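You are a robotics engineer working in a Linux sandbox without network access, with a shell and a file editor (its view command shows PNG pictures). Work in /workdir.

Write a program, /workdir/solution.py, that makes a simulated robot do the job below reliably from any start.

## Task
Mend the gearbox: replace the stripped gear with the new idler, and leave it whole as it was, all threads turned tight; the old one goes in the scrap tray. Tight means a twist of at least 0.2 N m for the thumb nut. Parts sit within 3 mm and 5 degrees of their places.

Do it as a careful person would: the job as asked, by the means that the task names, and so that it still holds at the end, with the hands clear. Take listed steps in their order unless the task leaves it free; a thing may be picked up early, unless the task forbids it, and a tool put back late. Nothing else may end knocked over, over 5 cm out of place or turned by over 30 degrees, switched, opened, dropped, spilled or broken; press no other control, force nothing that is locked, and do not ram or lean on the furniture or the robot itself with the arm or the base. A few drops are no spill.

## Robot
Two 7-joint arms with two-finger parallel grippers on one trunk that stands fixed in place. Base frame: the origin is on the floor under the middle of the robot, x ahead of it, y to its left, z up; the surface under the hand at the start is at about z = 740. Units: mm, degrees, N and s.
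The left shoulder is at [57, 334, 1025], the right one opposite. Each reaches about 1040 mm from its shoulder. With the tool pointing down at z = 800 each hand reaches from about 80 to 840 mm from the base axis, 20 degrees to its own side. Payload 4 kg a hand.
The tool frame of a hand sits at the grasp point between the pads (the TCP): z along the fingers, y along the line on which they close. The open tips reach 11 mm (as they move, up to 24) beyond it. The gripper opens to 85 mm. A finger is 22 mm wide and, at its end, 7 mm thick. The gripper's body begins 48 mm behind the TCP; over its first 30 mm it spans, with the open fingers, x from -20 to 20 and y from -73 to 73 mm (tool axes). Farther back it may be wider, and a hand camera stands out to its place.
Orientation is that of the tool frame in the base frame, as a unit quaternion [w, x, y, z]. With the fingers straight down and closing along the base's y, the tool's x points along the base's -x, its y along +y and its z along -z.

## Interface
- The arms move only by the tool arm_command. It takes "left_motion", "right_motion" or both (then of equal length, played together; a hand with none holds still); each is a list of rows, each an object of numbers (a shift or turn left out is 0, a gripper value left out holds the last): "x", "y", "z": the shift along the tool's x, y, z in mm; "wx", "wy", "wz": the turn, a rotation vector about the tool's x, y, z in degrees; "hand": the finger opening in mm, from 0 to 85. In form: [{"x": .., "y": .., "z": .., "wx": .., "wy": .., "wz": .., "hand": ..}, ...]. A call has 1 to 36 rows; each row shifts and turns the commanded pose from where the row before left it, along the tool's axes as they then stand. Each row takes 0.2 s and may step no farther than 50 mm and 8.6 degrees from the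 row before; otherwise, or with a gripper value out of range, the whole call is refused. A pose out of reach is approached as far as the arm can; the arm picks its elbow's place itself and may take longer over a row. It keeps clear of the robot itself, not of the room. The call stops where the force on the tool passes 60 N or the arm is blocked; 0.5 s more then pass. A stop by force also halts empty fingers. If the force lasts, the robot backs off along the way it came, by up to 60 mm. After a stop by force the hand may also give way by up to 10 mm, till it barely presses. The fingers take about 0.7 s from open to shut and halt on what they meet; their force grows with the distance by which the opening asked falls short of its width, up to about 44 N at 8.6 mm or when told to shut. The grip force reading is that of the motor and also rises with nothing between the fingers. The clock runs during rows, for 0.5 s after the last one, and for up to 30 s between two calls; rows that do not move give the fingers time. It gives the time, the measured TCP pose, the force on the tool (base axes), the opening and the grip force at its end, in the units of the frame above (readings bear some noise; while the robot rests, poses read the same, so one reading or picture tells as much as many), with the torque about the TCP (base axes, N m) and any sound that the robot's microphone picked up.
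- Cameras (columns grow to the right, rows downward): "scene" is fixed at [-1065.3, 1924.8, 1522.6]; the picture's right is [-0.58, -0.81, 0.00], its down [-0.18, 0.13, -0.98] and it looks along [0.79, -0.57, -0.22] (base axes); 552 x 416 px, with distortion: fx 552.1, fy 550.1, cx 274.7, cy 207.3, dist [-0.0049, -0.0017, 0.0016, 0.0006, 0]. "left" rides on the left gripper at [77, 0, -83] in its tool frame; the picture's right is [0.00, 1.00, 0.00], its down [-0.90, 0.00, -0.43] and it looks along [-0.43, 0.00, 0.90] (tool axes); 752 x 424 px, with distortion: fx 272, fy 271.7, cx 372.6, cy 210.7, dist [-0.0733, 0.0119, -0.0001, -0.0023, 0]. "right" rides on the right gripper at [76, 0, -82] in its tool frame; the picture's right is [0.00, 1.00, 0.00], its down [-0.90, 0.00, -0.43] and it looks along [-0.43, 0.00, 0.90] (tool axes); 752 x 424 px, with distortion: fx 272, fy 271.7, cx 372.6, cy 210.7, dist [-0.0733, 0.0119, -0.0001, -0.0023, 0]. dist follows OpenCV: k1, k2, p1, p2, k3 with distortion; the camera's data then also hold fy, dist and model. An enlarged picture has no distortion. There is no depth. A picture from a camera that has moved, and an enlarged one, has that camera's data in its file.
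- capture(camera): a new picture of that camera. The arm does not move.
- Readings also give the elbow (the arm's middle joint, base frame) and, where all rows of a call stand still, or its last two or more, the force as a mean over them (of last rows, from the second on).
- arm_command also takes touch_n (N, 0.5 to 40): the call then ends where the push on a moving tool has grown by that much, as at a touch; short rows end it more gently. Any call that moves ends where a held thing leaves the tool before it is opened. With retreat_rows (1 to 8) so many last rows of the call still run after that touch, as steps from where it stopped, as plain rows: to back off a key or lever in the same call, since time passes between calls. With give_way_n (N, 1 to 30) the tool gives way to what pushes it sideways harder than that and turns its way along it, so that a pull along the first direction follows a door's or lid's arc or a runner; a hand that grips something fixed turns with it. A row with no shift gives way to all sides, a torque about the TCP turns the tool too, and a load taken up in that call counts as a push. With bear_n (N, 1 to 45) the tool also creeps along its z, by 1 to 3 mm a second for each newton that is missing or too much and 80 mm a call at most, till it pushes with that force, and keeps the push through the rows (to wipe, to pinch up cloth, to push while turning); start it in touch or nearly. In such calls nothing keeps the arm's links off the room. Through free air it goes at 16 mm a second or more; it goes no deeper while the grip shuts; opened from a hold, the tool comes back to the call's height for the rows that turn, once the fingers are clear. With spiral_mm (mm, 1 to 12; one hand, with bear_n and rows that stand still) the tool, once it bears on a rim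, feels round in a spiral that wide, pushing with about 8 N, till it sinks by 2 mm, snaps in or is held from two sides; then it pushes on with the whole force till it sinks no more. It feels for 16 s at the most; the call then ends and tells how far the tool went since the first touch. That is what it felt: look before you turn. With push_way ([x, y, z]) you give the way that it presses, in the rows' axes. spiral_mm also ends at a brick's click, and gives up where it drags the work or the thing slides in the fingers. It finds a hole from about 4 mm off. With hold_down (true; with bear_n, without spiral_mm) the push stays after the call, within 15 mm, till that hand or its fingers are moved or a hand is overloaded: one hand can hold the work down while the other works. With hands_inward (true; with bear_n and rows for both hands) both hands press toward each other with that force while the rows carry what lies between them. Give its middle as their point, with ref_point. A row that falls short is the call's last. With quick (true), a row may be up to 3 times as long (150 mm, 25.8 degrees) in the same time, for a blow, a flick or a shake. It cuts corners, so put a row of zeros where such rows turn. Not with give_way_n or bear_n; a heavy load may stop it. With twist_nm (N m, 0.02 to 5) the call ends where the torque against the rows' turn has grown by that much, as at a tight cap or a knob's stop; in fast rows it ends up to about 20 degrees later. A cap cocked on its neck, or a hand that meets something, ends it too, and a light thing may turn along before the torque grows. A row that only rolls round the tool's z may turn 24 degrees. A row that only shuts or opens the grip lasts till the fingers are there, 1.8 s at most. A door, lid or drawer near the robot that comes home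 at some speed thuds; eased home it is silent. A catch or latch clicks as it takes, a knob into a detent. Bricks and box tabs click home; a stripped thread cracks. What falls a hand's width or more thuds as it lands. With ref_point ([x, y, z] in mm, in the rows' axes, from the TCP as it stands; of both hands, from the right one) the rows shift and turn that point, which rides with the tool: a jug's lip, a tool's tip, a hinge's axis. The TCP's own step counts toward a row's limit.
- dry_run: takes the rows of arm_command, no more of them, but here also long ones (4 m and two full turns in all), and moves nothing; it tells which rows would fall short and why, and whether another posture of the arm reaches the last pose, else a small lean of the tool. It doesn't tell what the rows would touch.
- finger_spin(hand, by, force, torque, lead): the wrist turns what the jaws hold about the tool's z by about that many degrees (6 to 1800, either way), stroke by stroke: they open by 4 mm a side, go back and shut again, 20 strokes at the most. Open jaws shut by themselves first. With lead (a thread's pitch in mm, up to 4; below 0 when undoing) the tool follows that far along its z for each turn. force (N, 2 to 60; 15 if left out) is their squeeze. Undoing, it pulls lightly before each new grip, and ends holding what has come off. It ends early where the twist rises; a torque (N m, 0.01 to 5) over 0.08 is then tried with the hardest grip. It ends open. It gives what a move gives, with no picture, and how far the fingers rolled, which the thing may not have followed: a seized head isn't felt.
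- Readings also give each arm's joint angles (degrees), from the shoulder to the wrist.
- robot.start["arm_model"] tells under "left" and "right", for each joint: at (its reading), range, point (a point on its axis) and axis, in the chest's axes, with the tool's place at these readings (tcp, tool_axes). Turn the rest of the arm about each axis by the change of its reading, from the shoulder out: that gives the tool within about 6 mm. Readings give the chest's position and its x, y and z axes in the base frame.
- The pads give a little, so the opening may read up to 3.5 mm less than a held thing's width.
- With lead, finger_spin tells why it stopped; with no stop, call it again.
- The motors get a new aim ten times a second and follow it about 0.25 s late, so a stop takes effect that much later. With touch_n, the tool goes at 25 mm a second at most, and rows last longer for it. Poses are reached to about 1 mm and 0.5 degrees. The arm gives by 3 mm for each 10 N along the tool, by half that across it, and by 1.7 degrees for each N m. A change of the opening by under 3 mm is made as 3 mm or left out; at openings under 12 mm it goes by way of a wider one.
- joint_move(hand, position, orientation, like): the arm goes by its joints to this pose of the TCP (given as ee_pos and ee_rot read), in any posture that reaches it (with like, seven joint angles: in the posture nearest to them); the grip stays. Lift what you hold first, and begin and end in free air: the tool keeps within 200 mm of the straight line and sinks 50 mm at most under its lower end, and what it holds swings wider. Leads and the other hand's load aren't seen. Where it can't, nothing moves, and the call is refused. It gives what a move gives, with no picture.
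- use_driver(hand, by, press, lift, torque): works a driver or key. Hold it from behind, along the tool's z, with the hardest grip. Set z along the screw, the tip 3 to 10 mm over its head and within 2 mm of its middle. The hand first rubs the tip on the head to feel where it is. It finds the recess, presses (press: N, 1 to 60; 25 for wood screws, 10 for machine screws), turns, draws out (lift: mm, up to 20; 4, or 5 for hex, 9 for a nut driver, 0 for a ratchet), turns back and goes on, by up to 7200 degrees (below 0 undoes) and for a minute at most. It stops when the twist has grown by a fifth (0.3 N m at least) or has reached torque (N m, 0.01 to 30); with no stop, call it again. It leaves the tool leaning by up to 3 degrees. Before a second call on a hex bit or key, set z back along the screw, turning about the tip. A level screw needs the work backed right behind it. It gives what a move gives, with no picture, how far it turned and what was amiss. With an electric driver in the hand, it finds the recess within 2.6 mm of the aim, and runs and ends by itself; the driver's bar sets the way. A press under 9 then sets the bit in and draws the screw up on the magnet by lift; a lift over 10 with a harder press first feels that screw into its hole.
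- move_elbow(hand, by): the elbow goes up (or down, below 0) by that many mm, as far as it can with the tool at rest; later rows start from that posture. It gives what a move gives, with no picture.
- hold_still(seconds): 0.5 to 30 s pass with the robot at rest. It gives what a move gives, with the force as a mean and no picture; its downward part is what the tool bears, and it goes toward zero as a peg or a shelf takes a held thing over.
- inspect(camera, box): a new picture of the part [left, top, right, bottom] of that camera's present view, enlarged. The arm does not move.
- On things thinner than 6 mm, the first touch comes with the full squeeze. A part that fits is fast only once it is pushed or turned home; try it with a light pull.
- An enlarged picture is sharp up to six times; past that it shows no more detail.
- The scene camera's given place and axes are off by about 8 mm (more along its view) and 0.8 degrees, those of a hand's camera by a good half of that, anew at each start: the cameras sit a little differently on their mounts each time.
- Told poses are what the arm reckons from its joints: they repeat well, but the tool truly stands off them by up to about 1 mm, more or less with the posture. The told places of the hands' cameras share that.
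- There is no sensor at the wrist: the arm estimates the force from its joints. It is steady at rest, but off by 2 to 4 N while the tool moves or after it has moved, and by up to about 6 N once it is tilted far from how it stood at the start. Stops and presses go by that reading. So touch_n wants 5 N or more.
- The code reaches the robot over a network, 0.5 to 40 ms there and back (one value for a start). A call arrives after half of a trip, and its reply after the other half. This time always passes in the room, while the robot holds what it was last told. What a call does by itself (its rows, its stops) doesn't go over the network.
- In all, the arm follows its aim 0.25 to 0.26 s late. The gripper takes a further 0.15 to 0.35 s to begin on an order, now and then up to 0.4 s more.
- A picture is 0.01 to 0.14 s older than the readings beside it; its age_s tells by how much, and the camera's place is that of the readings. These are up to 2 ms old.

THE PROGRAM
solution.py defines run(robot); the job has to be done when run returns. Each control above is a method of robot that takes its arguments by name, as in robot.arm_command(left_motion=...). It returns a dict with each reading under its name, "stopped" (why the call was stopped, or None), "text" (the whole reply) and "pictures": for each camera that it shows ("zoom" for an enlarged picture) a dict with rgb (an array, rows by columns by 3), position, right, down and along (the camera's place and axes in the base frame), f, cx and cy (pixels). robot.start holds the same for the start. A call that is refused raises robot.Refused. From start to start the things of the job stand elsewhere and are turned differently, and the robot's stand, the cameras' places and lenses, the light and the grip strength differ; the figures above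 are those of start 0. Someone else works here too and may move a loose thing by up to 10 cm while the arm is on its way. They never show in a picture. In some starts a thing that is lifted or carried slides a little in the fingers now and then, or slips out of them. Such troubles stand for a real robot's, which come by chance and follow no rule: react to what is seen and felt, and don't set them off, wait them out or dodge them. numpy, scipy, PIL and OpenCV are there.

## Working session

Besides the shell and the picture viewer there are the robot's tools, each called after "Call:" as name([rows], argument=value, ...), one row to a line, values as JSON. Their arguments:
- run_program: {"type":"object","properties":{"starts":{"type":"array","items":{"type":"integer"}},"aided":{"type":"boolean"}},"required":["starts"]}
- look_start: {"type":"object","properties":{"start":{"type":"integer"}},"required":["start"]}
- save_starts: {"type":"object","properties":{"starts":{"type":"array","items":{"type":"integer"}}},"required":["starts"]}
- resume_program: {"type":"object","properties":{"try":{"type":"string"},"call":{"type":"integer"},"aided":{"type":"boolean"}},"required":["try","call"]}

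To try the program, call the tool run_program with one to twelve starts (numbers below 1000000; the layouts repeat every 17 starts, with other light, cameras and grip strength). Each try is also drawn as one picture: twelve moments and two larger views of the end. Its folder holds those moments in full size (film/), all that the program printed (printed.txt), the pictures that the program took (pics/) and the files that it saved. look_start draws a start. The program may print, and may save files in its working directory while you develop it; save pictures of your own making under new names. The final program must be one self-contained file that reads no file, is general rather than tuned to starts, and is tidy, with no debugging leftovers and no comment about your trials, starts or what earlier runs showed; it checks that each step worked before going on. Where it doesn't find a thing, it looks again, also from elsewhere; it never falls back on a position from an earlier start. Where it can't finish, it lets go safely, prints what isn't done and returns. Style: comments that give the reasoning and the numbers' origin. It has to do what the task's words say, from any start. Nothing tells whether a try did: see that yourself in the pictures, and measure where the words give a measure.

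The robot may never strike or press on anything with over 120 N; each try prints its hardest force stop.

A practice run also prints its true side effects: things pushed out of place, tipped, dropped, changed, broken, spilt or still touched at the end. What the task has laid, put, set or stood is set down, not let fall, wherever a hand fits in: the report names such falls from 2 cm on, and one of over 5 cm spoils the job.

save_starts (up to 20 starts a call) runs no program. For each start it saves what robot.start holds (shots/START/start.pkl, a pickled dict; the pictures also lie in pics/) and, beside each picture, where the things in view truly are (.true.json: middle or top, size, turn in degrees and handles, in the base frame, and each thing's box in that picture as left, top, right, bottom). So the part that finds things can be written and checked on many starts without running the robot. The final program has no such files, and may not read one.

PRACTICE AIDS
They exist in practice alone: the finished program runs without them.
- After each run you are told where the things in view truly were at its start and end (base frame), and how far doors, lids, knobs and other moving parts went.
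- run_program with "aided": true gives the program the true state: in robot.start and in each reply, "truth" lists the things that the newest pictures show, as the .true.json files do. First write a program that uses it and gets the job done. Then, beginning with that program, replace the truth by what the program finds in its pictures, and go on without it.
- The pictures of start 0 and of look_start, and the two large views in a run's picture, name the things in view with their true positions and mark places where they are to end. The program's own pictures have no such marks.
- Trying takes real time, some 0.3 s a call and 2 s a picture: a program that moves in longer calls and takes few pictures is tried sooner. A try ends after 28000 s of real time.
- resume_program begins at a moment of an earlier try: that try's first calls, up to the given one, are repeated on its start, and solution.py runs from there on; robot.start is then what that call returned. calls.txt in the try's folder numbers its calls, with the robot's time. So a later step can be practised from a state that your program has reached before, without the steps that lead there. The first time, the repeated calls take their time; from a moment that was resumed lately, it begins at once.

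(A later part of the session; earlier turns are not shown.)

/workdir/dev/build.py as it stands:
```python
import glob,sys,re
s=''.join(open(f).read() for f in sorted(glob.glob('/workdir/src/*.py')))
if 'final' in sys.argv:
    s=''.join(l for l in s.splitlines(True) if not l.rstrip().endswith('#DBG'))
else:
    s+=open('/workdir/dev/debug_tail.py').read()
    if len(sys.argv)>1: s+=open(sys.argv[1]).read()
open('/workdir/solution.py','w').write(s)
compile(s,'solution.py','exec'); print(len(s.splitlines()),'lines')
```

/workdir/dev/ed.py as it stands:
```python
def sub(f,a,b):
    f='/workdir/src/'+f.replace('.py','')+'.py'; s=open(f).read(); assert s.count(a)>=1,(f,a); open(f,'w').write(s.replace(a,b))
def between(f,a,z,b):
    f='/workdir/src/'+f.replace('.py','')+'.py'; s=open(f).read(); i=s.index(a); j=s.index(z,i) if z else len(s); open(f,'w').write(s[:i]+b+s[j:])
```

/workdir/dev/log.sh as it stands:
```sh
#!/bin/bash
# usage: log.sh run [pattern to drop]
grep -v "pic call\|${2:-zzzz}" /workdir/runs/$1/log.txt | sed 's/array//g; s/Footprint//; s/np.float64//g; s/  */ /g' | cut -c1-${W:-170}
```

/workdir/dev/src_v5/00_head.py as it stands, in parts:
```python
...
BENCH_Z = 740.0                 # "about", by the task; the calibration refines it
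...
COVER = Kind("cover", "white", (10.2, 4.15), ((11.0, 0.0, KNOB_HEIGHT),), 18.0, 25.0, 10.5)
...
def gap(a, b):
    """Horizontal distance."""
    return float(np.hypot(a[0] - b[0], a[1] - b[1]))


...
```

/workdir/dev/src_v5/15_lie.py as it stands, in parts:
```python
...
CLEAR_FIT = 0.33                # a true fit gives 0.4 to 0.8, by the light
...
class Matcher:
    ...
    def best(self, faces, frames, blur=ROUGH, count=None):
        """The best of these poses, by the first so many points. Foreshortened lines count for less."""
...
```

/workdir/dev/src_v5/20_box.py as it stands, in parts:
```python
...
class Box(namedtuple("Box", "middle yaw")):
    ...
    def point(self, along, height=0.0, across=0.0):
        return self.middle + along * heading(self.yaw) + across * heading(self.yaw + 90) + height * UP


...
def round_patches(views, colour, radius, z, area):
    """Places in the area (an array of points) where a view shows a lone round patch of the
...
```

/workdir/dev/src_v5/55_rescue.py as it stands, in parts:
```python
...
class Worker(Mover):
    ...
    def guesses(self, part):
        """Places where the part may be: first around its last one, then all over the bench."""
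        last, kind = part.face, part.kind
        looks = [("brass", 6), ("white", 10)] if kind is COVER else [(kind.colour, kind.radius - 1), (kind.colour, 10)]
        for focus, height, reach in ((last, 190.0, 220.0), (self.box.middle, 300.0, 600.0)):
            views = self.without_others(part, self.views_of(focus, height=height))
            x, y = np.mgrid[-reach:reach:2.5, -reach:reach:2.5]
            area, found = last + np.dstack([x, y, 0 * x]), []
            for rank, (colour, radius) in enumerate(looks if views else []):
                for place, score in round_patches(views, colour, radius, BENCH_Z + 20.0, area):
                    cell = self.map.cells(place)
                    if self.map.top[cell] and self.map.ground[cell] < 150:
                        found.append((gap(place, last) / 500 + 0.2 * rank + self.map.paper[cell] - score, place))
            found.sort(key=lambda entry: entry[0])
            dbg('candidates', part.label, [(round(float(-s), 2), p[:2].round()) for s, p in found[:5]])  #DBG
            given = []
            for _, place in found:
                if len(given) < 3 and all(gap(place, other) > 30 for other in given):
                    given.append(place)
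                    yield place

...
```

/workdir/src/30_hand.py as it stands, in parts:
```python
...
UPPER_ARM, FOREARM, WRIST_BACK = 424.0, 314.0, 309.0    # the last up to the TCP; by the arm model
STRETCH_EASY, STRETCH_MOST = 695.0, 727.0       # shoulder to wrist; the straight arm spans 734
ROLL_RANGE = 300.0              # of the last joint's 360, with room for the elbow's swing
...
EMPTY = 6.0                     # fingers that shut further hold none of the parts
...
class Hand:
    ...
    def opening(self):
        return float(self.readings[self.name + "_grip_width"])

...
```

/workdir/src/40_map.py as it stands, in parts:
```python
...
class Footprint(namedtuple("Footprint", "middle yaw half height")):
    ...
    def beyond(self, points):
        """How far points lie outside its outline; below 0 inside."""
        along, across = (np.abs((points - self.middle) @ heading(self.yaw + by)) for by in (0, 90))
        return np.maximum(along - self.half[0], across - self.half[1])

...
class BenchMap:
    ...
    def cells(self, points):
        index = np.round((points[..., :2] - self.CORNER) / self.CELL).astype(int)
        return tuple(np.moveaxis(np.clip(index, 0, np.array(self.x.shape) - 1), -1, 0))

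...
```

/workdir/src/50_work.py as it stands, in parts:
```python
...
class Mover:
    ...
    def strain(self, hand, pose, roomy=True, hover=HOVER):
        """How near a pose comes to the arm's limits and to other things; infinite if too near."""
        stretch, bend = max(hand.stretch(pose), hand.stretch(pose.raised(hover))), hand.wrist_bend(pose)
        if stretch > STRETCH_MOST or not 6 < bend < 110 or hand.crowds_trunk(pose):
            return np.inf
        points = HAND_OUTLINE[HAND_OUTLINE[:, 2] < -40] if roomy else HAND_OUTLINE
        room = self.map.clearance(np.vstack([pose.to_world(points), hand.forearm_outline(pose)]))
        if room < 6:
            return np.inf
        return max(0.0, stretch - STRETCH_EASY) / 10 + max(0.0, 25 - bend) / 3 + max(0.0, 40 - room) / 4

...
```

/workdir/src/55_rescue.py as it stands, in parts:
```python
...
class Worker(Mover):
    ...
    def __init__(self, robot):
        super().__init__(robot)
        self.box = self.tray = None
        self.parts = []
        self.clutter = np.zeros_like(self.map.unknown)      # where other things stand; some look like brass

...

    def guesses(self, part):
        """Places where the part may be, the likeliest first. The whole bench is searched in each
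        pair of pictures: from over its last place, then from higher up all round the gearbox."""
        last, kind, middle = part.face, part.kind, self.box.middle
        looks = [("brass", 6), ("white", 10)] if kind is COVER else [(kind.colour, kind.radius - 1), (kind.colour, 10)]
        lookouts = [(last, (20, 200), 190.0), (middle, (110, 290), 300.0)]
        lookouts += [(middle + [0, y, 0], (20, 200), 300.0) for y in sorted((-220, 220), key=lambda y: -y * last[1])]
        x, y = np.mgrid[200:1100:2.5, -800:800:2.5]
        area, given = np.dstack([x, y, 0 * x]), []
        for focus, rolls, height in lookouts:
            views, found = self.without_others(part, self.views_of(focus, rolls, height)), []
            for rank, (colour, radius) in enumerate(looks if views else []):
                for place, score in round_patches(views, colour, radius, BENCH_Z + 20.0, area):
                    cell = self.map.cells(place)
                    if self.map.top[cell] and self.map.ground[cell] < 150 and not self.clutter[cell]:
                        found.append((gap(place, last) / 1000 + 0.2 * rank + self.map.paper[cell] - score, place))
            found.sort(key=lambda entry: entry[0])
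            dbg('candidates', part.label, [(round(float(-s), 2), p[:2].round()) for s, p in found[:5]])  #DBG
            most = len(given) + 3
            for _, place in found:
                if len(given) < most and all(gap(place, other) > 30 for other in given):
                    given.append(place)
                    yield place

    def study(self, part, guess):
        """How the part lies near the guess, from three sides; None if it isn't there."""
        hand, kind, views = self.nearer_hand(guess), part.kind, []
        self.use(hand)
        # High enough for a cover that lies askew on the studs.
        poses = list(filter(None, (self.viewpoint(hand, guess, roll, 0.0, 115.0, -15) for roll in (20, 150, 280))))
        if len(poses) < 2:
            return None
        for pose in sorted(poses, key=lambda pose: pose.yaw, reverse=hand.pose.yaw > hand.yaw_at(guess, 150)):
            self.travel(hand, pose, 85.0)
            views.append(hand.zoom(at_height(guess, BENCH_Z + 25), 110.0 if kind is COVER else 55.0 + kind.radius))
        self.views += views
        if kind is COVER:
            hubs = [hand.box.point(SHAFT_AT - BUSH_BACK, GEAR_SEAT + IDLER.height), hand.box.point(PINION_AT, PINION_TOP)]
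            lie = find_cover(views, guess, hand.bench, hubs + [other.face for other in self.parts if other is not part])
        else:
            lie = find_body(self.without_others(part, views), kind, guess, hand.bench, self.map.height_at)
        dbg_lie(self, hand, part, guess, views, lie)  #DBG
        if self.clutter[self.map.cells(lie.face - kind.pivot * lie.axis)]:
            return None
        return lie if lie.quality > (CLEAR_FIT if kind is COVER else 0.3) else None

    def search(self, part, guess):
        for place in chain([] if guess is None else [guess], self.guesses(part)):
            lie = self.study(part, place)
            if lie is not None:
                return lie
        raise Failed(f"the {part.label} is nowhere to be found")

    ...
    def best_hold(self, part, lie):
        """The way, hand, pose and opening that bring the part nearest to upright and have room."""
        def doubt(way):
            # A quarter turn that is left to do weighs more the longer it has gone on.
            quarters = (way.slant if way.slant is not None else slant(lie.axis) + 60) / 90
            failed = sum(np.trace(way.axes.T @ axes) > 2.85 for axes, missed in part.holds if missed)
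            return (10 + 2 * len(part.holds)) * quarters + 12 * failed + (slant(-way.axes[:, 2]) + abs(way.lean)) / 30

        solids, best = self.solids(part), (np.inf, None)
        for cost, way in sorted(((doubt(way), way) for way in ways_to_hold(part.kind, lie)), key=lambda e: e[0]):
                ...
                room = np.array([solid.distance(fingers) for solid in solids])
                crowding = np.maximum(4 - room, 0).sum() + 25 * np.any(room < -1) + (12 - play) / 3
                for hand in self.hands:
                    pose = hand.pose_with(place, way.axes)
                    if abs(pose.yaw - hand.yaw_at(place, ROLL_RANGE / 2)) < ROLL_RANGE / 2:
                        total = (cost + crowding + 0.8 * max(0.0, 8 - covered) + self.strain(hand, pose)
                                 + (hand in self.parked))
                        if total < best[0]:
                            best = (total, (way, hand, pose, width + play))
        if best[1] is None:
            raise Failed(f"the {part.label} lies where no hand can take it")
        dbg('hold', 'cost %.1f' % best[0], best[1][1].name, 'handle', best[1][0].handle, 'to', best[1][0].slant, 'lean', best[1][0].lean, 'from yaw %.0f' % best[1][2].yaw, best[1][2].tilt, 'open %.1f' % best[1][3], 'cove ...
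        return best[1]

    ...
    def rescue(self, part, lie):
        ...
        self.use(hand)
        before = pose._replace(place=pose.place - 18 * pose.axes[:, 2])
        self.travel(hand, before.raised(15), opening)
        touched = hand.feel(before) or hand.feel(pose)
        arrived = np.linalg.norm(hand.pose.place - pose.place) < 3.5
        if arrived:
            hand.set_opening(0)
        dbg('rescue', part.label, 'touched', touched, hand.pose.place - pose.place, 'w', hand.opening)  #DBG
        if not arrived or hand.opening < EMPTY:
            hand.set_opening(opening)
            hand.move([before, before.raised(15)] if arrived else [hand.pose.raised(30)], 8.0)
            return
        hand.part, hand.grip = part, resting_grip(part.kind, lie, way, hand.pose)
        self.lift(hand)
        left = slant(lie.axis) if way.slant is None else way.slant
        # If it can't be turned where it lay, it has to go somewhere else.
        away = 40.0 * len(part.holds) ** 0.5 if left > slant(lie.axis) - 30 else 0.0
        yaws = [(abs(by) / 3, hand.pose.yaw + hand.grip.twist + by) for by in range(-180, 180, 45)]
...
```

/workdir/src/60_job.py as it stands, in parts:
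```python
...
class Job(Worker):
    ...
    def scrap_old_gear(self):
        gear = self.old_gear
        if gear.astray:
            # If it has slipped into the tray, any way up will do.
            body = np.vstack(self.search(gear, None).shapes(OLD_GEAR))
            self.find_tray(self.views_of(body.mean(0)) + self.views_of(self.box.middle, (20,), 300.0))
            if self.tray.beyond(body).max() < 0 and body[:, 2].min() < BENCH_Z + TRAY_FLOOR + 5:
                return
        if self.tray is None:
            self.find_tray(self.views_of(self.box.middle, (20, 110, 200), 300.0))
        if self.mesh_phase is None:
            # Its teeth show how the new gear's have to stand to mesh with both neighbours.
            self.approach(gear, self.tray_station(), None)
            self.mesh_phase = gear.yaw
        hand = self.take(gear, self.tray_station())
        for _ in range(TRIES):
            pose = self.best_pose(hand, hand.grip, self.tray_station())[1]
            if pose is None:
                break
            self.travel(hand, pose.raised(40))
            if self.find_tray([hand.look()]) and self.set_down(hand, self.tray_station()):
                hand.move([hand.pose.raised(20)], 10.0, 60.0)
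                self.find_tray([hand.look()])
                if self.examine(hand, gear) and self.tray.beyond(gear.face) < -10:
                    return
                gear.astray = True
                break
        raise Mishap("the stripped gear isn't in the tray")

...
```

```bash
cd /workdir && W=150 dev/log.sh 028_start11 "stroke\|pull\|sides\|  face\|File\|\^\^\|~~\|travel\|candid" | sed -n '/DROPPED/,$p' | head -64
```

```text
 354 DROPPED at [ 640.1 -265.2 815.1]
 374 LIE 0 stripped gear [ 637.9 -232.4 751.8] slant 166 az -115 q 0.59 | err [-1. -2. -3.] tilt 0
 374 hold cost 31.7 right handle 1 to None lean -20 from yaw 0 [ 0. 20. 0.] open 64.7 covered 10.0
 390 rescue stripped gear touched False [-0.52 0.3 0.92] w 54.8
 400 set down stripped gear [ 744. -200. 762.86] above 15.2 True
 413 LIE 1 stripped gear [ 739.5 -196.9 755.8] slant 153 az 133 q 0.60 | err [ -3. 2. -10.] tilt 13
 413 hold cost 14.1 right handle 1 to 90 lean 20 from yaw -227 [-0. 42.57 0. ] open 64.0 covered 10.0
 428 rescue stripped gear touched True [-1.85 3.71 7.96] w 64.4
 442 LIE 2 stripped gear [ 743.1 -209.2 752.6] slant 158 az 126 q 0.58 | err [-2. 3. -2.] tilt 0
 442 hold cost 16.5 right handle 1 to 90 lean -56 from yaw -27 [ 10.93 -14.52 0. ] open 64.0 covered 10.0
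 458 rescue stripped gear touched False [ 0.27 -0.19 0.66] w 50.0
 466 set down stripped gear [ 540. -224. 762.86] above 24.2 True
 477 set down stripped gear [ 756. -212. 762.86] above 30.3 True
 486 MISHAP the stripped gear slipped out of the fingers
 520 LIE 3 stripped gear [ 757.1 -233. 752.5] slant 160 az -153 q 0.61 | err [-3. -2. -3.] tilt 0
 520 hold cost 12.4 right handle 1 to 90 lean 20 from yaw -129 [-11.51 51.64 0. ] open 63.9 covered 10.0
 534 rescue stripped gear touched True [-3.74 -9.42 11.65] w 64.0
 549 LIE 4 stripped gear [ 759. -230. 752.5] slant 159 az -161 q 0.56 | err [-4. -1. -2.] tilt 0
 549 hold cost 14.4 right handle 1 to 90 lean -48 from yaw 6 [ -5.35 -22. 0. ] open 63.8 covered 10.0
 566 rescue stripped gear touched True [-2.24 1.25 11.86] w 64.0
 577 LIE 5 stripped gear [ 758.2 -230.5 752.5] slant 160 az -161 q 0.56 | err [-4. -0. -2.] tilt 0
 577 hold cost 16.6 right handle 1 to 90 lean 34 from yaw -199 [15.55 40.36 0. ] open 63.9 covered 10.0
 590 rescue stripped gear touched True [0.17 0.73 5.75] w 64.0
 604 LIE 6 stripped gear [ 762.4 -232. 752.5] slant 159 az -161 q 0.56 | err [-4. -1. -2.] tilt 0
 604 hold cost 21.7 right handle 1 to 90 lean 34 from yaw -149 [-5.58 35.95 0. ] open 63.8 covered 10.0
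 617 rescue stripped gear touched True [-6.28 -6.65 14.4 ] w 64.0
 632 LIE 7 stripped gear [ 761.8 -233.3 752.5] slant 160 az -153 q 0.57 | err [-4. -1. -3.] tilt 0
 632 hold cost 21.5 right handle 1 to 90 lean -56 from yaw -13 [-14.47 -18.94 0. ] open 63.9 covered 10.0
 642 rescue stripped gear touched False [1.08 0.71 5.31] w 64.4
 654 LIE 8 stripped gear [ 762.7 -233.8 752.5] slant 160 az -161 q 0.56 | err [-4. -1. -2.] tilt 0
 654 hold cost 27.8 right handle 1 to 90 lean -48 from yaw -34 [-18.45 -30.44 0. ] open 63.9 covered 10.0
 669 rescue stripped gear touched True [ 1.12 3.62 18.48] w 64.0
 681 LIE 9 stripped gear [ 766. -240.8 752.5] slant 160 az -161 q 0.58 | err [-4. -2. -2.] tilt 0
 681 hold cost 33.7 right handle 1 to 90 lean 34 from yaw -226 [22.36 48.28 0. ] open 63.9 covered 10.0
 691 rescue stripped gear touched True [-4.39 14.61 20.14] w 64.0
 704 LIE 10 stripped gear [ 766.2 -240.7 752.5] slant 159 az -161 q 0.57 | err [-4. -2. -2.] tilt 0
 704 hold cost 38.4 right handle 1 to 90 lean -48 from yaw 6 [ -5.35 -22. 0. ] open 63.8 covered 10.0
 714 rescue stripped gear touched True [-3.32 0.1 12.06] w 64.0
 726 LIE 11 stripped gear [ 766. -242. 752.5] slant 160 az -153 q 0.58 | err [-4. -2. -3.] tilt 0
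 726 hold cost 32.1 left handle 1 to 90 lean 28 from yaw 183 [11.05 43.75 0. ] open 63.9 covered 10.0
 753 rescue stripped gear touched True [-1.17 -5.35 11.28] w 60.8
 778 LIE 12 stripped gear [ 768.1 -249.5 752.5] slant 158 az -150 q 0.58 | err [-4. -1. -2.] tilt 0
 778 hold cost 35.6 right handle 1 to 90 lean 34 from yaw -113 [-16.4 39.34 0. ] open 63.8 covered 10.0
 793 rescue stripped gear touched False [ 1.64 -1.37 3.15] w 64.0
 808 LIE 13 stripped gear [ 768.9 -248.8 752.5] slant 159 az -158 q 0.55 | err [-3. -2. -2.] tilt 0
 808 hold cost 45.9 right handle 1 to 90 lean 34 from yaw -146 [-5.7 35.47 0. ] open 63.8 covered 10.0
 820 rescue stripped gear touched True [-4.74 -5.67 13.44] w 64.0
 835 LIE 14 stripped gear [ 767.7 -250.8 752.5] slant 160 az -153 q 0.58 | err [-3. -2. -3.] tilt 0
 835 hold cost 46.4 right handle 1 to 90 lean 20 from yaw -129 [-11.51 51.64 0. ] open 63.9 covered 10.0
 850 rescue stripped gear touched True [ 0.84 -2.97 4.85] w 64.0
 865 LIE 15 stripped gear [ 767.3 -251.1 752.5] slant 160 az -153 q 0.58 | err [-4. -2. -3.] tilt 0
 865 hold cost 48.6 right handle 1 to 90 lean -48 from yaw -12 [-14.75 -26.76 0. ] open 63.9 covered 10.0
 882 rescue stripped gear touched True [-1.66 1.18 6.03] w 64.4
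 884 FAILED Traceback (most recent call last):
 drops(job.old_gear, job.box.point(SHAFT_AT), job.tray.middle, DROPS[1])
 job.persist(step)
 return step()
 hand = job.take(part)
 hand, grip, direct = self.approach(part, goal, hands)
 self.recover(part, insist=attempt > 1)
 raise Failed(f"the {part.label} couldn't be stood upright")
<run_path>.Failed: the stripped gear couldn't be stood upright
```

```bash
cd /workdir && W=175 dev/log.sh 028_start15 "stroke\|pull\|sides\|  face\|File\|\^\^\|~~\|candid" > /tmp/l.txt; n=$(grep -n MISHAP /tmp/l.txt | head -1 | cut -d: -f1); sed -n "$((n-8)),$((n+3))p" /tmp/l.txt; echo ...; sed -n "$((n+4)),\$p" /tmp/l.txt | grep -v "travel.*off [0-3]\.[0-9] $" | head -50
```

```text
 892 travel left [ 420. 500. 1070.] yaw 55 [0. 0. 0.] top 799 stretch 534 bend 79 [ 12. 81. 139.] off 0.4 
 897 travel right [680.03 -64.08 855. ] yaw 3 [ 0. -0. 0.] top 1044 stretch 693 bend 78 [ 36. 82. 147.] off 1.2 
 901 travel right [701.42 -62.01 855. ] yaw -127 [ 0. -0. 0.] top 848 stretch 713 bend 84 [17. 85. 25.] off 0.9 
 905 travel right [695.43 -88.53 855. ] yaw -259 [ 0. -0. 0.] top 848 stretch 698 bend 79 [ -1. 79. -100.] off 0.4 
 905 LIE 12 idler [679.9 -52.7 759.7] slant 124 az -86 q 0.19 | err [306. 123. 749.] tilt 0
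 914 call 359 ['right hand out of reach, approached as far as the arm can: row 30 (row 30: joint 4 at its end (1 is at the shoulder); short by 9.0 mm and 0.0 degrees)']
 915 call 360 ['right hand out of reach, approached as far as the arm can: row 1 (row 1: joint 4 at its end (1 is at the shoulder); short by 34.0 mm and 0.0 degrees)']
 915 travel right [ 180.34 -291.98 855. ] yaw -261 [ 0. -0. 0.] top 1014 stretch 191 bend 25 [ 0. 52. -98.] off 68.2 
 915 MISHAP the right arm didn't get where it was going (None)
 936 travel right [639.45 -29.34 930. ] yaw 8 [ 0. -0. 0.] top 1005 stretch 691 bend 84 [ -4. 84. 162.] off 3.1 
 941 travel right [603.05 -14.3 930. ] yaw -170 [ 0. -0. 0.] top 848 stretch 668 bend 79 [-31. 84. -3.] off 0.5 
 944 travel right [541.08 -26.21 855. ] yaw -248 [ 0. -0. 0.] top 848 stretch 590 bend 60 [-45. 72. -69.] off 0.6 
...
 952 LIE 13 idler [526.3 -22.8 767.2] slant 90 az 174 q 0.08 | err [152. 153. 756.] tilt 0
 963 LIE 14 idler [631.5 -28.4 764.9] slant 107 az -4 q 0.12 | err [257. 148. 754.] tilt 0
 975 LIE 15 idler [640.2 -32.6 791.7] slant 29 az 126 q 0.15 | err [266. 143. 781.] tilt 0
 997 LIE 16 idler [ 755.9 -297.4 754.9] slant 7 az 135 q 0.82 | err [ 382. -121. 744.] tilt 0
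 997 hold cost 9.8 right handle 0 to 0 lean 10 from yaw -121 [ 7.27 -11.88 0. ] open 32.0 covered 8.9
1018 rescue idler touched False [-1.06 -0.21 -0.32] w 0.0
1036 LIE 17 idler [ 751.3 -328.1 758.2] slant 17 az 108 q 0.81 | err [ 377. -152. 747.] tilt 0
1036 hold cost 7.4 right handle 0 to 0 lean 0 from yaw -147 [16.75 -4.49 0. ] open 32.0 covered 10.1
1046 call 408 ['right hand out of reach, approached as far as the arm can: row 8 (row 8: joint 4, 6 at its end (1 is at the shoulder); short by 11.0 mm and 2.0 degrees)']
1056 rescue idler touched False [-0.05 0.3 -0.05] w 0.0
1072 LIE 18 idler [ 745.7 -359.2 758.2] slant 17 az 108 q 0.81 | err [ 372. -183. 747.] tilt 0
1072 hold cost 7.8 right handle 0 to 0 lean 10 from yaw -178 [16.76 -5.23 0. ] open 32.0 covered 8.9
1078 call 421 ['right hand out of reach, approached as far as the arm can: row 5 (row 5: joint 4, 6 at its end (1 is at the shoulder); short by 6.0 mm and 3.0 degrees)']
1079 call 422 ['right hand out of reach, approached as far as the arm can: row 1 (row 1: joint 4, 6 at its end (1 is at the shoulder); short by 4.0 mm and 5.0 degrees)']
1079 travel right [ 747.45 -346.49 952.7 ] yaw -178 [16.76 -5.23 0. ] top 1022 stretch 753 bend 113 [-60. 115. -63.] off 48.6 
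1079 MISHAP the right arm didn't get where it was going (None)
1106 LIE 19 idler [ 941.2 -276.4 766.7] slant 90 az -4 q 0.51 | err [ 567. -100. 756.] tilt 0
1106 hold cost 18.7 right handle 1 to 90 lean -40 from yaw -178 [16.27 39.02 0. ] open 64.0 covered 10.0
1121 rescue idler touched True [-8.14 1.88 9.87] w 64.0
1137 LIE 20 idler [ 944.4 -332.6 768.9] slant 65 az 170 q 0.83 | err [ 570. -157. 758.] tilt 0
1137 hold cost 5.5 right handle 0 to 0 lean -30 from yaw -10 [ 0. -34.63 0. ] open 31.9 covered 7.1
1149 rescue idler touched False [0.22 0.29 0.26] w 0.0
1164 LIE 21 idler [ 948.2 -383.5 768.4] slant 60 az 166 q 0.73 | err [ 574. -208. 757.] tilt 0
1164 hold cost 24.0 right handle 0 to 0 lean 28 from yaw -194 [ 0. 31.74 0. ] open 32.0 covered 7.1
1170 call 456 ['right hand out of reach, approached as far as the arm can: row 4 (row 4: joint 4 at its end (1 is at the shoulder); short by 6.0 mm and 1.0 degrees)']
1180 rescue idler touched False [-0.72 0.24 -0.1 ] w 0.0
1185 call 463 ['right hand out of reach, approached as far as the arm can: row 7 (row 7: joint 4 at its end (1 is at the shoulder); short by 18.0 mm and 2.0 degrees)']
1187 call 464 ['right hand out of reach, approached as far as the arm can: row 4 (row 4: joint 4 at its end (1 is at the shoulder); short by 8.0 mm and 7.0 degrees)']
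1187 travel right [ 729.22 -325.6 950. ] yaw -279 [ 0. -0. 0.] top 1045 stretch 712 bend 91 [ -0. 95. -32.] off 103.3 
1187 MISHAP the right arm didn't get where it was going (None)
1188 call 465 ['right hand out of reach, approached as far as the arm can: row 1 (row 1: joint 4 at its end (1 is at the shoulder); short by 13.0 mm and 0.0 degrees)']
1197 call 466 ['right hand out of reach, approached as far as the arm can: row 20 (row 20: joint 4, 6 at its end (1 is at the shoulder); short by 7.0 mm and 8.0 degrees)']
1197 travel right [ 682.24 -353.77 1044.12] yaw -22 [ 0. -0. 0.] top 1045 stretch 706 bend 98 [ 89. 116. 113.] off 38.6 
1197 MISHAP the right arm didn't get where it was going (None)
1198 call 467 ['right hand out of reach, approached as far as the arm can: row 1 (row 1: joint 4, 6 at its end (1 is at the shoulder); short by 10.0 mm and 0.0 degrees)']
1210 call 474 ['right hand out of reach, approached as far as the arm can: row 3 (row 3: joint 4 at its end (1 is at the shoulder); short by 13.0 mm and 2.0 degrees)']
1217 LIE 22 idler [ 967.1 -387.9 760.1] slant 125 az 1 q 0.59 | err [ 593. -212. 749.] tilt 0
1217 FAILED Traceback (most recent call last):
 drops(job.idler, job.box.point(SHAFT_AT), job.idler.face, DROPS[2])
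 job.persist(step)
 return step()
 hand = job.take(part)
 hand, grip, direct = self.approach(part, goal, hands)
 self.recover(part, insist=attempt > 1)
 self.rescue(part, lie)
 way, hand, pose, opening = self.best_hold(part, lie)
 raise Failed(f"the {part.label} lies where no hand can take it")
<run_path>.Failed: the idler lies where no hand can take it
```

```bash
cd /workdir && cat > /tmp/e.py <<'EOF'
exec(open('dev/ed.py').read())
sub('55_rescue','''    def guesses(self, part):''','''    def may_lie_at(self, place):
        """Not among the leaflets or the other things, some of which look like brass or white plastic."""
        cell = self.map.cells(place)
        return self.map.top[cell] and not (self.map.paper[cell] or self.clutter[cell])

    def guesses(self, part):''')
sub('55_rescue','''      # where other things stand; some look like brass''','')
sub('55_rescue','''        last, kind, middle = part.face, part.kind, self.box.middle
''','''        last, kind = part.face, part.kind
''')
sub('55_rescue','''        lookouts = [(last, (20, 200), 190.0), (middle, (110, 290), 300.0)]
        lookouts += [(middle + [0, y, 0], (20, 200), 300.0) for y in sorted((-220, 220), key=lambda y: -y * last[1])]
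''','''        ends = sorted((self.box.point(along) for along in (-220, 220)), key=lambda end: gap(end, last))
        lookouts = [(last, (20, 200), 190.0), (self.box.middle, (110, 290), 300.0)]
        lookouts += [(end, (20, 200), 300.0) for end in ends]
''')
sub('55_rescue','''                for place, score in round_patches(views, colour, radius, BENCH_Z + 20.0, area):
                    cell = self.map.cells(place)
                    if self.map.top[cell] and self.map.ground[cell] < 150 and not self.clutter[cell]:
                        found.append((gap(place, last) / 1000 + 0.2 * rank + self.map.paper[cell] - score, place))
''','''                found += [(gap(place, last) / 1000 + 0.2 * rank - score, place)
                          for place, score in round_patches(views, colour, radius, BENCH_Z + 20.0, area)
                          if self.may_lie_at(place)]
''')
sub('55_rescue','''        if self.clutter[self.map.cells(lie.face - kind.pivot * lie.axis)]:
            return None
        return lie if lie.quality > (CLEAR_FIT if kind is COVER else 0.3) else None
''','''        fits = lie.quality > (CLEAR_FIT if kind is COVER else 0.3)
        return lie if fits and self.may_lie_at(lie.face - kind.pivot * lie.axis) else None
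''')
sub('55_rescue','"""The way, hand, pose and opening that bring the part nearest to upright and have room."""',
 '''"""The way, hand and pose that bring the part nearest to upright and have room, with the
        part's width and the fingers' opening."""''')
sub('55_rescue','(way, hand, pose, width + play))','(way, hand, pose, width, width + play))')
sub('55_rescue',"'open %.1f' % best[1][3]","'open %.1f' % best[1][4]")
sub('55_rescue','way, hand, pose, opening = self.best_hold','way, hand, pose, width, opening = self.best_hold')
sub('55_rescue','''        if not arrived or hand.opening < EMPTY:
''','''        # Held any wider, it is not the part, or not the part alone.
        if not arrived or not EMPTY < hand.opening < width + 3:
''')
sub('60_job','''            if self.tray.beyond(body).max() < 0 and''','''            if self.tray.beyond(body.mean(0)) < -12 and''')
sub('30_hand','''STRETCH_EASY, STRETCH_MOST = 695.0, 727.0       # shoulder to wrist; the straight arm spans 734''',
 '''STRETCH_LEAST, STRETCH_EASY, STRETCH_MOST = 290.0, 695.0, 727.0     # shoulder to wrist; the straight arm spans 734''')
sub('50_work','if stretch > STRETCH_MOST or','if not STRETCH_LEAST < stretch < STRETCH_MOST or')
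EOF
python3 /tmp/e.py && python3 dev/build.py dev/drop_nut.py; tail -25 dev/drop_nut.py
```

```text
2296 lines
    part, hand.part = hand.part, None
    hand.send(rows + [{}] * 6)
    hand.part = part
    dbg('DROPPED at', hand.pose.place)
    try: hand.lose_part()
    except Mishap: pass

def _run(robot):
    job = Job(robot)
    rng = np.random.default_rng(int(abs(robot.start['left_ee_pos'][0]) * 1000 + robot.start['right_ee_pos'][2] * 10))
    job.persist(job.survey)
    along = STUD_AT[rng.integers(2)]
    job.persist(lambda: job.take_nut_off(along))
    nut = job.nuts[along]
    ends = (job.box.point(along), at_height(nut.face, job.box.middle[2]))
    for k in range(5):
        def step():
            hand = job.take(nut)
            dbg('RECOVERED', k)
            print('ok', k, end='; ')
            if k < 4: drop(job, hand, rng, ends)
            else: job.lay_aside(hand)
        try: job.persist(step)
        except Failed as f:
            print('FAILED', f); dbg('FAILED', f); job.give_up(); return
```

Call:
run_program(starts=[1,4,6,9,12,15], aided=true)

```text
start 1: the program ran to its end; ended at 693 s after 293 calls; force stops 0; side effects: none; picture: runs/029_start1/film.png
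truly, at the start (base frame, mm): output gear middle [630.0, -72.0, 778.0], turned -90.0 degrees; idler middle [724.0, 110.0, 751.0], turned -145.0 degrees; gearbox cover middle [630.0, -35.0, 799.0], turned -90.0 degrees; thumb nut middle [630.0, 49.0, 805.0], turned -90.0 degrees; thumb nut middle [630.0, -119.0, 805.0], turned -90.0 degrees; stripped gear middle [630.0, -22.0, 778.0], turned -83.0 degrees; steer scrap top [640.0, -255.0, 744.0], turned -90.0 degrees; scrap tray middle [640.0, -255.0, 752.0], turned -90.0 degrees; drive shoe middle [570.0, 335.0, 759.0], turned -90.0 degrees; sampler barrel middle [655.0, 305.0, 780.0], turned -90.0 degrees
truly, at the end (base frame, mm): output gear middle [630.0, -72.0, 778.0], turned -90.0 degrees; idler middle [750.0, 113.0, 751.0], turned -124.0 degrees; gearbox cover middle [630.0, -35.0, 799.0], turned -90.0 degrees; thumb nut middle [649.0, 242.0, 749.0], turned -15.0 degrees; thumb nut middle [630.0, -119.0, 805.0], turned -90.0 degrees; stripped gear middle [630.0, -22.0, 778.0], turned -83.0 degrees; steer scrap top [640.0, -255.0, 744.0], turned -90.0 degrees; sampler barrel middle [655.0, 306.0, 780.0], turned -91.0 degrees; drive shoe middle [570.0, 335.0, 759.0], turned -90.0 degrees; leaflet middle [919.0, 495.0, 873.0], turned -90.0 degrees; leaflet middle [921.0, -68.0, 873.0], turned -85.0 degrees
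ok 0; ok 1; Trying again: the thumb nut 1 jams.
ok 2; ok 3; ok 4; time 693.4 calls 293 cpu 40

start 4: the program ran to its end; ended at 429 s after 166 calls; force stops 0; side effects: steer nut b on the floor; picture: runs/029_start4/film.png
truly, at the start (base frame, mm): output gear middle [680.0, 28.0, 778.0], turned -90.0 degrees; idler middle [598.0, 110.0, 751.0], turned 61.0 degrees; gearbox cover middle [680.0, 65.0, 799.0], turned -90.0 degrees; thumb nut middle [680.0, 149.0, 805.0], turned -90.0 degrees; thumb nut middle [680.0, -19.0, 805.0], turned -90.0 degrees; stripped gear middle [680.0, 78.0, 778.0], turned -83.0 degrees; steer scrap top [690.0, -155.0, 744.0], turned -90.0 degrees; drive shoe middle [620.0, 435.0, 759.0], turned -90.0 degrees; sampler barrel middle [705.0, 405.0, 780.0], turned -90.0 degrees; scrap tray middle [690.0, -155.0, 752.0], turned -90.0 degrees
truly, at the end (base frame, mm): output gear middle [680.0, 28.0, 778.0], turned -90.0 degrees; idler middle [598.0, 110.0, 751.0], turned 61.0 degrees; gearbox cover middle [680.0, 65.0, 799.0], turned -90.0 degrees; thumb nut middle [680.0, 149.0, 805.0], turned -90.0 degrees; thumb nut middle [-56.0, -492.0, 9.0], turned -30.0 degrees; stripped gear middle [680.0, 78.0, 778.0], turned -83.0 degrees; steer scrap top [690.0, -155.0, 744.0], turned -90.0 degrees; drive shoe middle [620.0, 435.0, 759.0], turned -90.0 degrees; sampler barrel middle [705.0, 405.0, 780.0], turned -90.0 degrees
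ok 0; ok 1; FAILED the thumb nut 2 is nowhere to be found
time 429.2 calls 166 cpu 27

start 6: the program ran to its end; ended at 398 s after 158 calls; force stops 0; side effects: steer nut b on the floor; picture: runs/029_start6/film.png
truly, at the start (base frame, mm): output gear middle [630.0, 28.0, 778.0], turned -90.0 degrees; idler middle [537.0, 92.0, 751.0], turned -56.0 degrees; gearbox cover middle [630.0, 65.0, 799.0], turned -90.0 degrees; thumb nut middle [630.0, 149.0, 805.0], turned -90.0 degrees; thumb nut middle [630.0, -19.0, 805.0], turned -90.0 degrees; stripped gear middle [630.0, 78.0, 778.0], turned -83.0 degrees; steer scrap top [640.0, -155.0, 744.0], turned -90.0 degrees; drive shoe middle [570.0, 435.0, 759.0], turned -90.0 degrees; sampler barrel middle [655.0, 405.0, 780.0], turned -90.0 degrees; scrap tray middle [640.0, -155.0, 752.0], turned -90.0 degrees
truly, at the end (base frame, mm): output gear middle [630.0, 28.0, 778.0], turned -90.0 degrees; idler middle [537.0, 92.0, 751.0], turned -56.0 degrees; gearbox cover middle [630.0, 65.0, 799.0], turned -90.0 degrees; thumb nut middle [630.0, 149.0, 805.0], turned -90.0 degrees; stripped gear middle [630.0, 78.0, 778.0], turned -83.0 degrees; steer scrap top [640.0, -155.0, 744.0], turned -90.0 degrees; drive shoe middle [570.0, 435.0, 759.0], turned -90.0 degrees; sampler barrel middle [655.0, 405.0, 780.0], turned -90.0 degrees
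ok 0; ok 1; FAILED the thumb nut 2 is nowhere to be found
time 398.1 calls 158 cpu 24

start 9: the program ran to its end; ended at 508 s after 195 calls; force stops 0; side effects: steer nut b on the floor; picture: runs/029_start9/film.png
truly, at the start (base frame, mm): output gear middle [630.0, -122.0, 778.0], turned -90.0 degrees; idler middle [741.0, 28.0, 751.0], turned -137.0 degrees; gearbox cover middle [630.0, -85.0, 799.0], turned -90.0 degrees; thumb nut middle [630.0, -1.0, 805.0], turned -90.0 degrees; thumb nut middle [630.0, -169.0, 805.0], turned -90.0 degrees; stripped gear middle [630.0, -72.0, 778.0], turned -83.0 degrees; steer scrap top [640.0, -305.0, 744.0], turned -90.0 degrees; sampler barrel middle [655.0, 255.0, 780.0], turned -90.0 degrees; drive shoe middle [570.0, 285.0, 759.0], turned -90.0 degrees; scrap tray middle [640.0, -305.0, 752.0], turned -90.0 degrees
truly, at the end (base frame, mm): output gear middle [630.0, -122.0, 778.0], turned -90.0 degrees; idler middle [741.0, 28.0, 751.0], turned -137.0 degrees; gearbox cover middle [630.0, -85.0, 799.0], turned -90.0 degrees; thumb nut middle [630.0, -1.0, 805.0], turned -90.0 degrees; stripped gear middle [630.0, -72.0, 778.0], turned -83.0 degrees; steer scrap top [640.0, -305.0, 744.0], turned -90.0 degrees; drive shoe middle [570.0, 285.0, 759.0], turned -90.0 degrees; scrap tray middle [640.0, -305.0, 752.0], turned -90.0 degrees; sampler barrel middle [655.0, 255.0, 780.0], turned -90.0 degrees
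ok 0; ok 1; ok 2; FAILED the thumb nut 2 is nowhere to be found
time 507.9 calls 195 cpu 29

start 12: the program ran to its end; ended at 519 s after 220 calls; force stops 0; side effects: none; picture: runs/029_start12/film.png
truly, at the start (base frame, mm): output gear middle [630.0, 28.0, 778.0], turned -90.0 degrees; idler middle [539.0, 32.0, 751.0], turned 149.0 degrees; gearbox cover middle [630.0, 65.0, 799.0], turned -90.0 degrees; thumb nut middle [630.0, 149.0, 805.0], turned -90.0 degrees; thumb nut middle [630.0, -19.0, 805.0], turned -90.0 degrees; stripped gear middle [630.0, 78.0, 778.0], turned -83.0 degrees; steer scrap top [640.0, -155.0, 744.0], turned -90.0 degrees; sampler barrel middle [655.0, 405.0, 780.0], turned -90.0 degrees; drive shoe middle [570.0, 435.0, 759.0], turned -90.0 degrees; scrap tray middle [640.0, -155.0, 752.0], turned -90.0 degrees; leaflet middle [888.0, 111.0, 873.0], turned -74.0 degrees
truly, at the end (base frame, mm): output gear middle [630.0, 28.0, 778.0], turned -90.0 degrees; idler middle [539.0, 32.0, 751.0], turned 149.0 degrees; gearbox cover middle [630.0, 65.0, 799.0], turned -90.0 degrees; thumb nut middle [630.0, 149.0, 805.0], turned -90.0 degrees; thumb nut middle [551.0, -104.0, 749.0], turned 95.0 degrees; stripped gear middle [630.0, 78.0, 778.0], turned -83.0 degrees; steer scrap top [641.0, -157.0, 744.0], turned -89.0 degrees; scrap tray middle [641.0, -157.0, 752.0], turned -89.0 degrees; drive shoe middle [570.0, 435.0, 759.0], turned -90.0 degrees; sampler barrel middle [655.0, 405.0, 780.0], turned -90.0 degrees; leaflet middle [888.0, 111.0, 873.0], turned -74.0 degrees
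ok 0; ok 1; ok 2; ok 3; ok 4; time 518.7 calls 220 cpu 28

start 15: the program ran to its end; ended at 721 s after 286 calls; force stops 0; side effects: none; picture: runs/029_start15/film.png
truly, at the start (base frame, mm): output gear middle [578.0, -30.0, 778.0], turned -180.0 degrees; idler middle [676.0, 44.0, 751.0], turned -18.0 degrees; gearbox cover middle [615.0, -30.0, 799.0], turned -180.0 degrees; thumb nut middle [699.0, -30.0, 805.0], turned -180.0 degrees; thumb nut middle [531.0, -30.0, 805.0], turned -180.0 degrees; stripped gear middle [629.0, -30.0, 778.0], turned -172.0 degrees; steer scrap top [395.0, -40.0, 744.0], turned -180.0 degrees; leaflet middle [560.0, -338.0, 873.0], turned 171.0 degrees; scrap tray middle [395.0, -40.0, 752.0], turned -180.0 degrees
truly, at the end (base frame, mm): output gear middle [578.0, -30.0, 778.0], turned -180.0 degrees; idler middle [676.0, 44.0, 751.0], turned -18.0 degrees; gearbox cover middle [615.0, -30.0, 799.0], turned -180.0 degrees; thumb nut middle [699.0, -30.0, 805.0], turned -180.0 degrees; thumb nut middle [444.0, -151.0, 749.0], turned 41.0 degrees; steer scrap top [395.0, -40.0, 744.0], turned -180.0 degrees; scrap tray middle [395.0, -40.0, 752.0], turned -180.0 degrees; leaflet middle [560.0, -338.0, 873.0], turned 171.0 degrees
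ok 0; ok 1; ok 2; ok 3; ok 4; time 721.3 calls 286 cpu 39
```

```bash
cd /workdir && cat > /tmp/d1.py <<'EOF'
import re,glob,os
import numpy as np
rows=[]
for f in sorted(glob.glob('/workdir/runs/0[12]*/log.txt')):
    L=open(f).read().split('\n'); run=f.split('/')[-2]
    m=[l for l in L if 'calibrated left' in l]
    if not m: continue
    b=re.search(r'middle=array\(\[([^\]]*)\]\), yaw=([-\d.]+)',m[-1]); mid=np.array([float(x) for x in b[1].split(',')]); yaw=np.radians(float(b[2]))
    u=np.array([np.cos(yaw),np.sin(yaw)]); v=np.array([-u[1],u[0]])   # v points to the near edge
    for i,l in enumerate(L):
        if 'DROPPED at' in l:
            p=np.array([float(x) for x in re.search(r'\[([^\]]*)\]',l)[1].split()])
            nxt=[]
            for x in L[i+1:]:
                if 'DROPPED' in x: break
                if ' LIE ' in x: nxt.append(x)
            if not nxt or 'nut' not in nxt[0]: continue
            good=[x for x in nxt if float(re.search(r' q ([-\d.]+)',x)[1])>0.3]
            loc=lambda q:np.array([(q[:2]-mid[:2])@u,(q[:2]-mid[:2])@v])
            if good:
                q=np.array([float(x) for x in re.search(r'\[([^\]]*)\]',good[0])[1].split()])
                rows.append((run,loc(p),p[2]-740,loc(q),np.linalg.norm(q[:2]-p[:2])))
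            else: rows.append((run,loc(p),p[2]-740,None,999))
rows.sort(key=lambda r:r[-1])
for r in rows: print(r[0],'drop',r[1].round(),'h %.0f'%r[2],'->',None if r[3] is None else r[3].round(),'%.0f'%r[4])
EOF
python3 /tmp/d1.py; head -16 dev/drop_nut.py
```

```text
018_start18 drop [-75. -70.] h 74 -> [-54. -77.] 21
019_start32 drop [-158.  -67.] h 111 -> [-155.  -91.] 24
018_start20 drop [175.  67.] h 99 -> [195.  83.] 26
019_start25 drop [-174.    8.] h 108 -> [-159.   31.] 28
019_start22 drop [ 57. -13.] h 117 -> [84. -0.] 30
017_start21 drop [187.  67.] h 70 -> [162.  49.] 30
018_start18 drop [-91. -46.] h 118 -> [-92. -15.] 31
019_start29 drop [134.  30.] h 83 -> [121.  59.] 32
029_start9 drop [-9. 43.] h 115 -> [-18.  11.] 33
029_start1 drop [112.   8.] h 117 -> [79. 17.] 34
029_start15 drop [-110.  -47.] h 105 -> [-105.  -80.] 34
018_start19 drop [-114.   45.] h 110 -> [-79.  49.] 35
018_start25 drop [-175.    9.] h 108 -> [-140.    1.] 36
018_start19 drop [-101.   11.] h 111 -> [-115.  -23.] 36
019_start18 drop [-74. -69.] h 75 -> [ -72. -105.] 37
019_start18 drop [-91. -32.] h 94 -> [-86. -72.] 40
018_start25 drop [-119.   11.] h 98 -> [-138.  -26.] 42
018_start21 drop [187.  67.] h 70 -> [151.  47.] 42
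017_start25 drop [-175.    9.] h 108 -> [-134.   -1.] 42
019_start22 drop [ 74. -21.] h 111 -> [113.  -2.] 43
029_start12 drop [-119.   56.] h 67 -> [-137.   96.] 44
019_start32 drop [-118.  -30.] h 98 -> [-129.  -74.] 45
029_start12 drop [-111.   54.] h 103 -> [-123.   98.] 45
029_start12 drop [-118.   96.] h 72 -> [-100.   55.] 45
018_start20 drop [95. 17.] h 79 -> [137.  37.] 46
018_start18 drop [ -84. -107.] h 91 -> [-40. -89.] 47
018_start19 drop [-76. -11.] h 116 -> [-131.    1.] 56
017_start20 drop [138.  11.] h 83 -> [191.  -9.] 57
018_start20 drop [140.  21.] h 83 -> [143.  80.] 59
029_start12 drop [-117.   68.] h 116 -> [-149.   17.] 60
018_start19 drop [-197.   98.] h 102 -> [-137.   83.] 62
019_start29 drop [207.  48.] h 106 -> [145.  54.] 63
017_start20 drop [105.   9.] h 86 -> [168.  29.] 65
029_start15 drop [-103.  -76.] h 82 -> [-159. -114.] 67
019_start25 drop [-201.   -9.] h 93 -> [-141.  -42.] 68
029_start4 drop [-211.   92.] h 107 -> [-271.  131.] 71
018_start25 drop [-120.   11.] h 90 -> [-182.   50.] 73
019_start25 drop [-120.   11.] h 96 -> [-120.   85.] 74
019_start18 drop [-94. -33.] h 79 -> [ -93. -107.] 75
029_start9 drop [-97. -32.] h 100 -> [-106. -107.] 75
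019_start29 drop [143.  35.] h 71 -> [172. 106.] 76
029_start15 drop [ -99. -122.] h 102 -> [-27. -92.] 78
018_start18 drop [-73. -83.] h 116 -> [  6. -85.] 79
017_start19 drop [-75. -10.] h 116 -> [-159.   15.] 88
017_start22 drop [ 74. -22.] h 111 -> [162.   1.] 91
019_start22 drop [172.  35.] h 112 -> [115. -45.] 99
029_start1 drop [92. -8.] h 95 -> [142. -93.] 99
017_start25 drop [-120.   13.] h 88 -> [-170.  -72.] 99
018_start25 drop [-200.   -9.] h 94 -> [-215. -112.] 104
019_start29 drop [95. -1.] h 95 -> [175. -72.] 107
019_start18 drop [-72. -82.] h 114 -> [ -90. -193.] 113
018_start22 drop [ 58. -13.] h 116 -> [188.  28.] 137
029_start1 drop [81. 12.] h 111 -> [218. -12.] 139
017_start18 drop [-72. -83.] h 116 -> [ 74. -82.] 146
018_start22 drop [ 74. -23.] h 111 -> [200.  79.] 162
019_start22 drop [148.  24.] h 116 -> [299. -36.] 162
018_start20 drop [107.  12.] h 86 -> [244. 112.] 169
029_start6 drop [-86.  20.] h 115 -> [  19. -153.] 202
029_start1 drop [61. 18.] h 116 -> [293. -16.] 235
029_start15 drop [-118. -142.] h 156 -> [ 303. -192.] 425
029_start6 drop [-78. 109.] h 110 -> [-266. -290.] 441
029_start4 drop [-252.  107.] h 97 -> [653.  74.] 906
018_start21 drop [134.  15.] h 116 -> None 999
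029_start9 drop [-39.  73.] h 116 -> None 999


def drop(job, hand, rng, ends):
    """Test only: let go of the part somewhere along a carry."""
    a, b = ends
    share = rng.uniform(0, 1.1)
    spot = a + share * (b - a) + np.r_[rng.uniform(-15, 15, 2), 0]
    way = heading(bearing(b - a) + rng.choice([0, 180]))
    pose = hand.grip.pose(at_height(spot, hand.bench + hand.part.kind.height + rng.uniform(35, 80)), hand.pose.yaw)
    job.travel(hand, pose._replace(place=pose.place - 25 * way))
    now = hand.pose
    rows = hand.rows_through([(now._replace(place=now.place + 50 * way + 3 * UP), 13.0)])
    rows[0]['hand'] = hand.opening + 5
    part, hand.part = hand.part, None
    hand.send(rows + [{}] * 6)
    hand.part = part
```

```bash
cd /workdir && W=175 dev/log.sh 029_start1 "stroke\|pull\|sides\|  face\|candid\|travel" | sed -n '/DROPPED/,$p' | head -36
```

```text
 193 DROPPED at [620.7 77.3 856.6]
 212 LIE 0 thumb nut 1 [612. 44.8 804.2] slant 14 az 13 q 0.68 | err [-2. 1. -1.] tilt 0
 212 hold cost 0.8 left handle 0 to 0 lean 10 from yaw 13 [0. 4.5 0. ] open 37.9 covered 11.0
 222 rescue thumb nut 1 touched False [0.11 0.13 0.13] w 25.5
 233 set down thumb nut 1 [660. 148. 759.6] above -0.5 True
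 238 examine thumb nut 1 None
 258 LIE 1 thumb nut 1 [654.9 148.6 750.4] slant 23 az -47 q 0.77 | err [-2. 2. 1.] tilt 0
 258 hold cost 0.9 left handle 0 to 0 lean -20 from yaw 119 [ 5.8 -2.25 0. ] open 37.9 covered 11.0
 270 rescue thumb nut 1 touched False [ 0.23 -0.92 -0.32] w 26.1
 276 set down thumb nut 1 [660. 148. 759.6] above 0.7 True
 280 examine thumb nut 1 (([663.15, 143.23, 761.47]), ([ 3.88, -4.89, 1.87]), 'yaw 0.0', 'q 0.70')
 286 close thumb nut 1 [ 0.49 0.06 -0.2 ] w 26.1 force 47.6 False
 287 RECOVERED 1
 291 DROPPED at [636.8 57.7 834.7]
 312 LIE 2 thumb nut 1 [721.9 108. 755.7] slant 155 az -144 q 0.49 | err [ 22. -49. 5.] tilt 58
 312 hold cost 52.8 left handle 0 to 90 lean -56 from yaw 10 [-12.43 -11.54 0. ] open 38.0 covered 8.4
 322 rescue thumb nut 1 touched True [0.78 0.66 3.53] w 38.0
 334 LIE 3 thumb nut 1 [727.8 113.4 755.7] slant 153 az 158 q 0.59 | err [ 28. -44. 5.] tilt 58
 334 hold cost 57.8 left handle 0 to 90 lean 34 from yaw 134 [13.93 31.37 0. ] open 37.9 covered 7.3
 348 rescue thumb nut 1 touched False [ 0.41 0.23 -0.54] w 0.0
 364 LIE 4 thumb nut 1 [746.7 110.2 754.2] slant 141 az 33 q 0.53 | err [ 47. -47. 3.] tilt 58
 364 hold cost 61.8 left handle 0 to 90 lean -56 from yaw 225 [9.32 3.68 0. ] open 37.9 covered 11.0
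 379 rescue thumb nut 1 touched False [ 2.84 -1.44 9.44] w 20.0
 383 MISHAP the thumb nut 1 jams
 408 LIE 5 thumb nut 1 [699.4 157.3 751. ] slant 58 az -176 q 0.88 | err [-1. 0. -0.] tilt 58
 408 hold cost 4.4 right handle 0 to 0 lean 10 from yaw -148 [27.6 41.09 0. ] open 38.0 covered 6.3
 431 rescue thumb nut 1 touched False [-0.43 -1.63 -0.35] w 26.1
 443 set down thumb nut 1 [612. 160. 758.91] above 1.6 True
 458 examine thumb nut 1 None
 476 LIE 6 thumb nut 1 [562.1 109.6 750.4] slant 22 az -50 q 0.80 | err [-2. 2. 1.] tilt 0
 476 hold cost 0.7 left handle 0 to 0 lean -10 from yaw 130 [ 0. -11.63 0. ] open 38.0 covered 11.0
 489 rescue thumb nut 1 touched False [0.61 0.01 0.51] w 26.1
 496 set down thumb nut 1 [648. 136. 759.6] above 1.7 True
 500 examine thumb nut 1 (([646.47, 130.46, 760.26]), ([-1.95, -5.6 , 0.66]), 'yaw 0.0', 'q 1.00')
 505 close thumb nut 1 [-0.22 0.09 0.7 ] w 26.1 force 48.1 False
 506 RECOVERED 2
```

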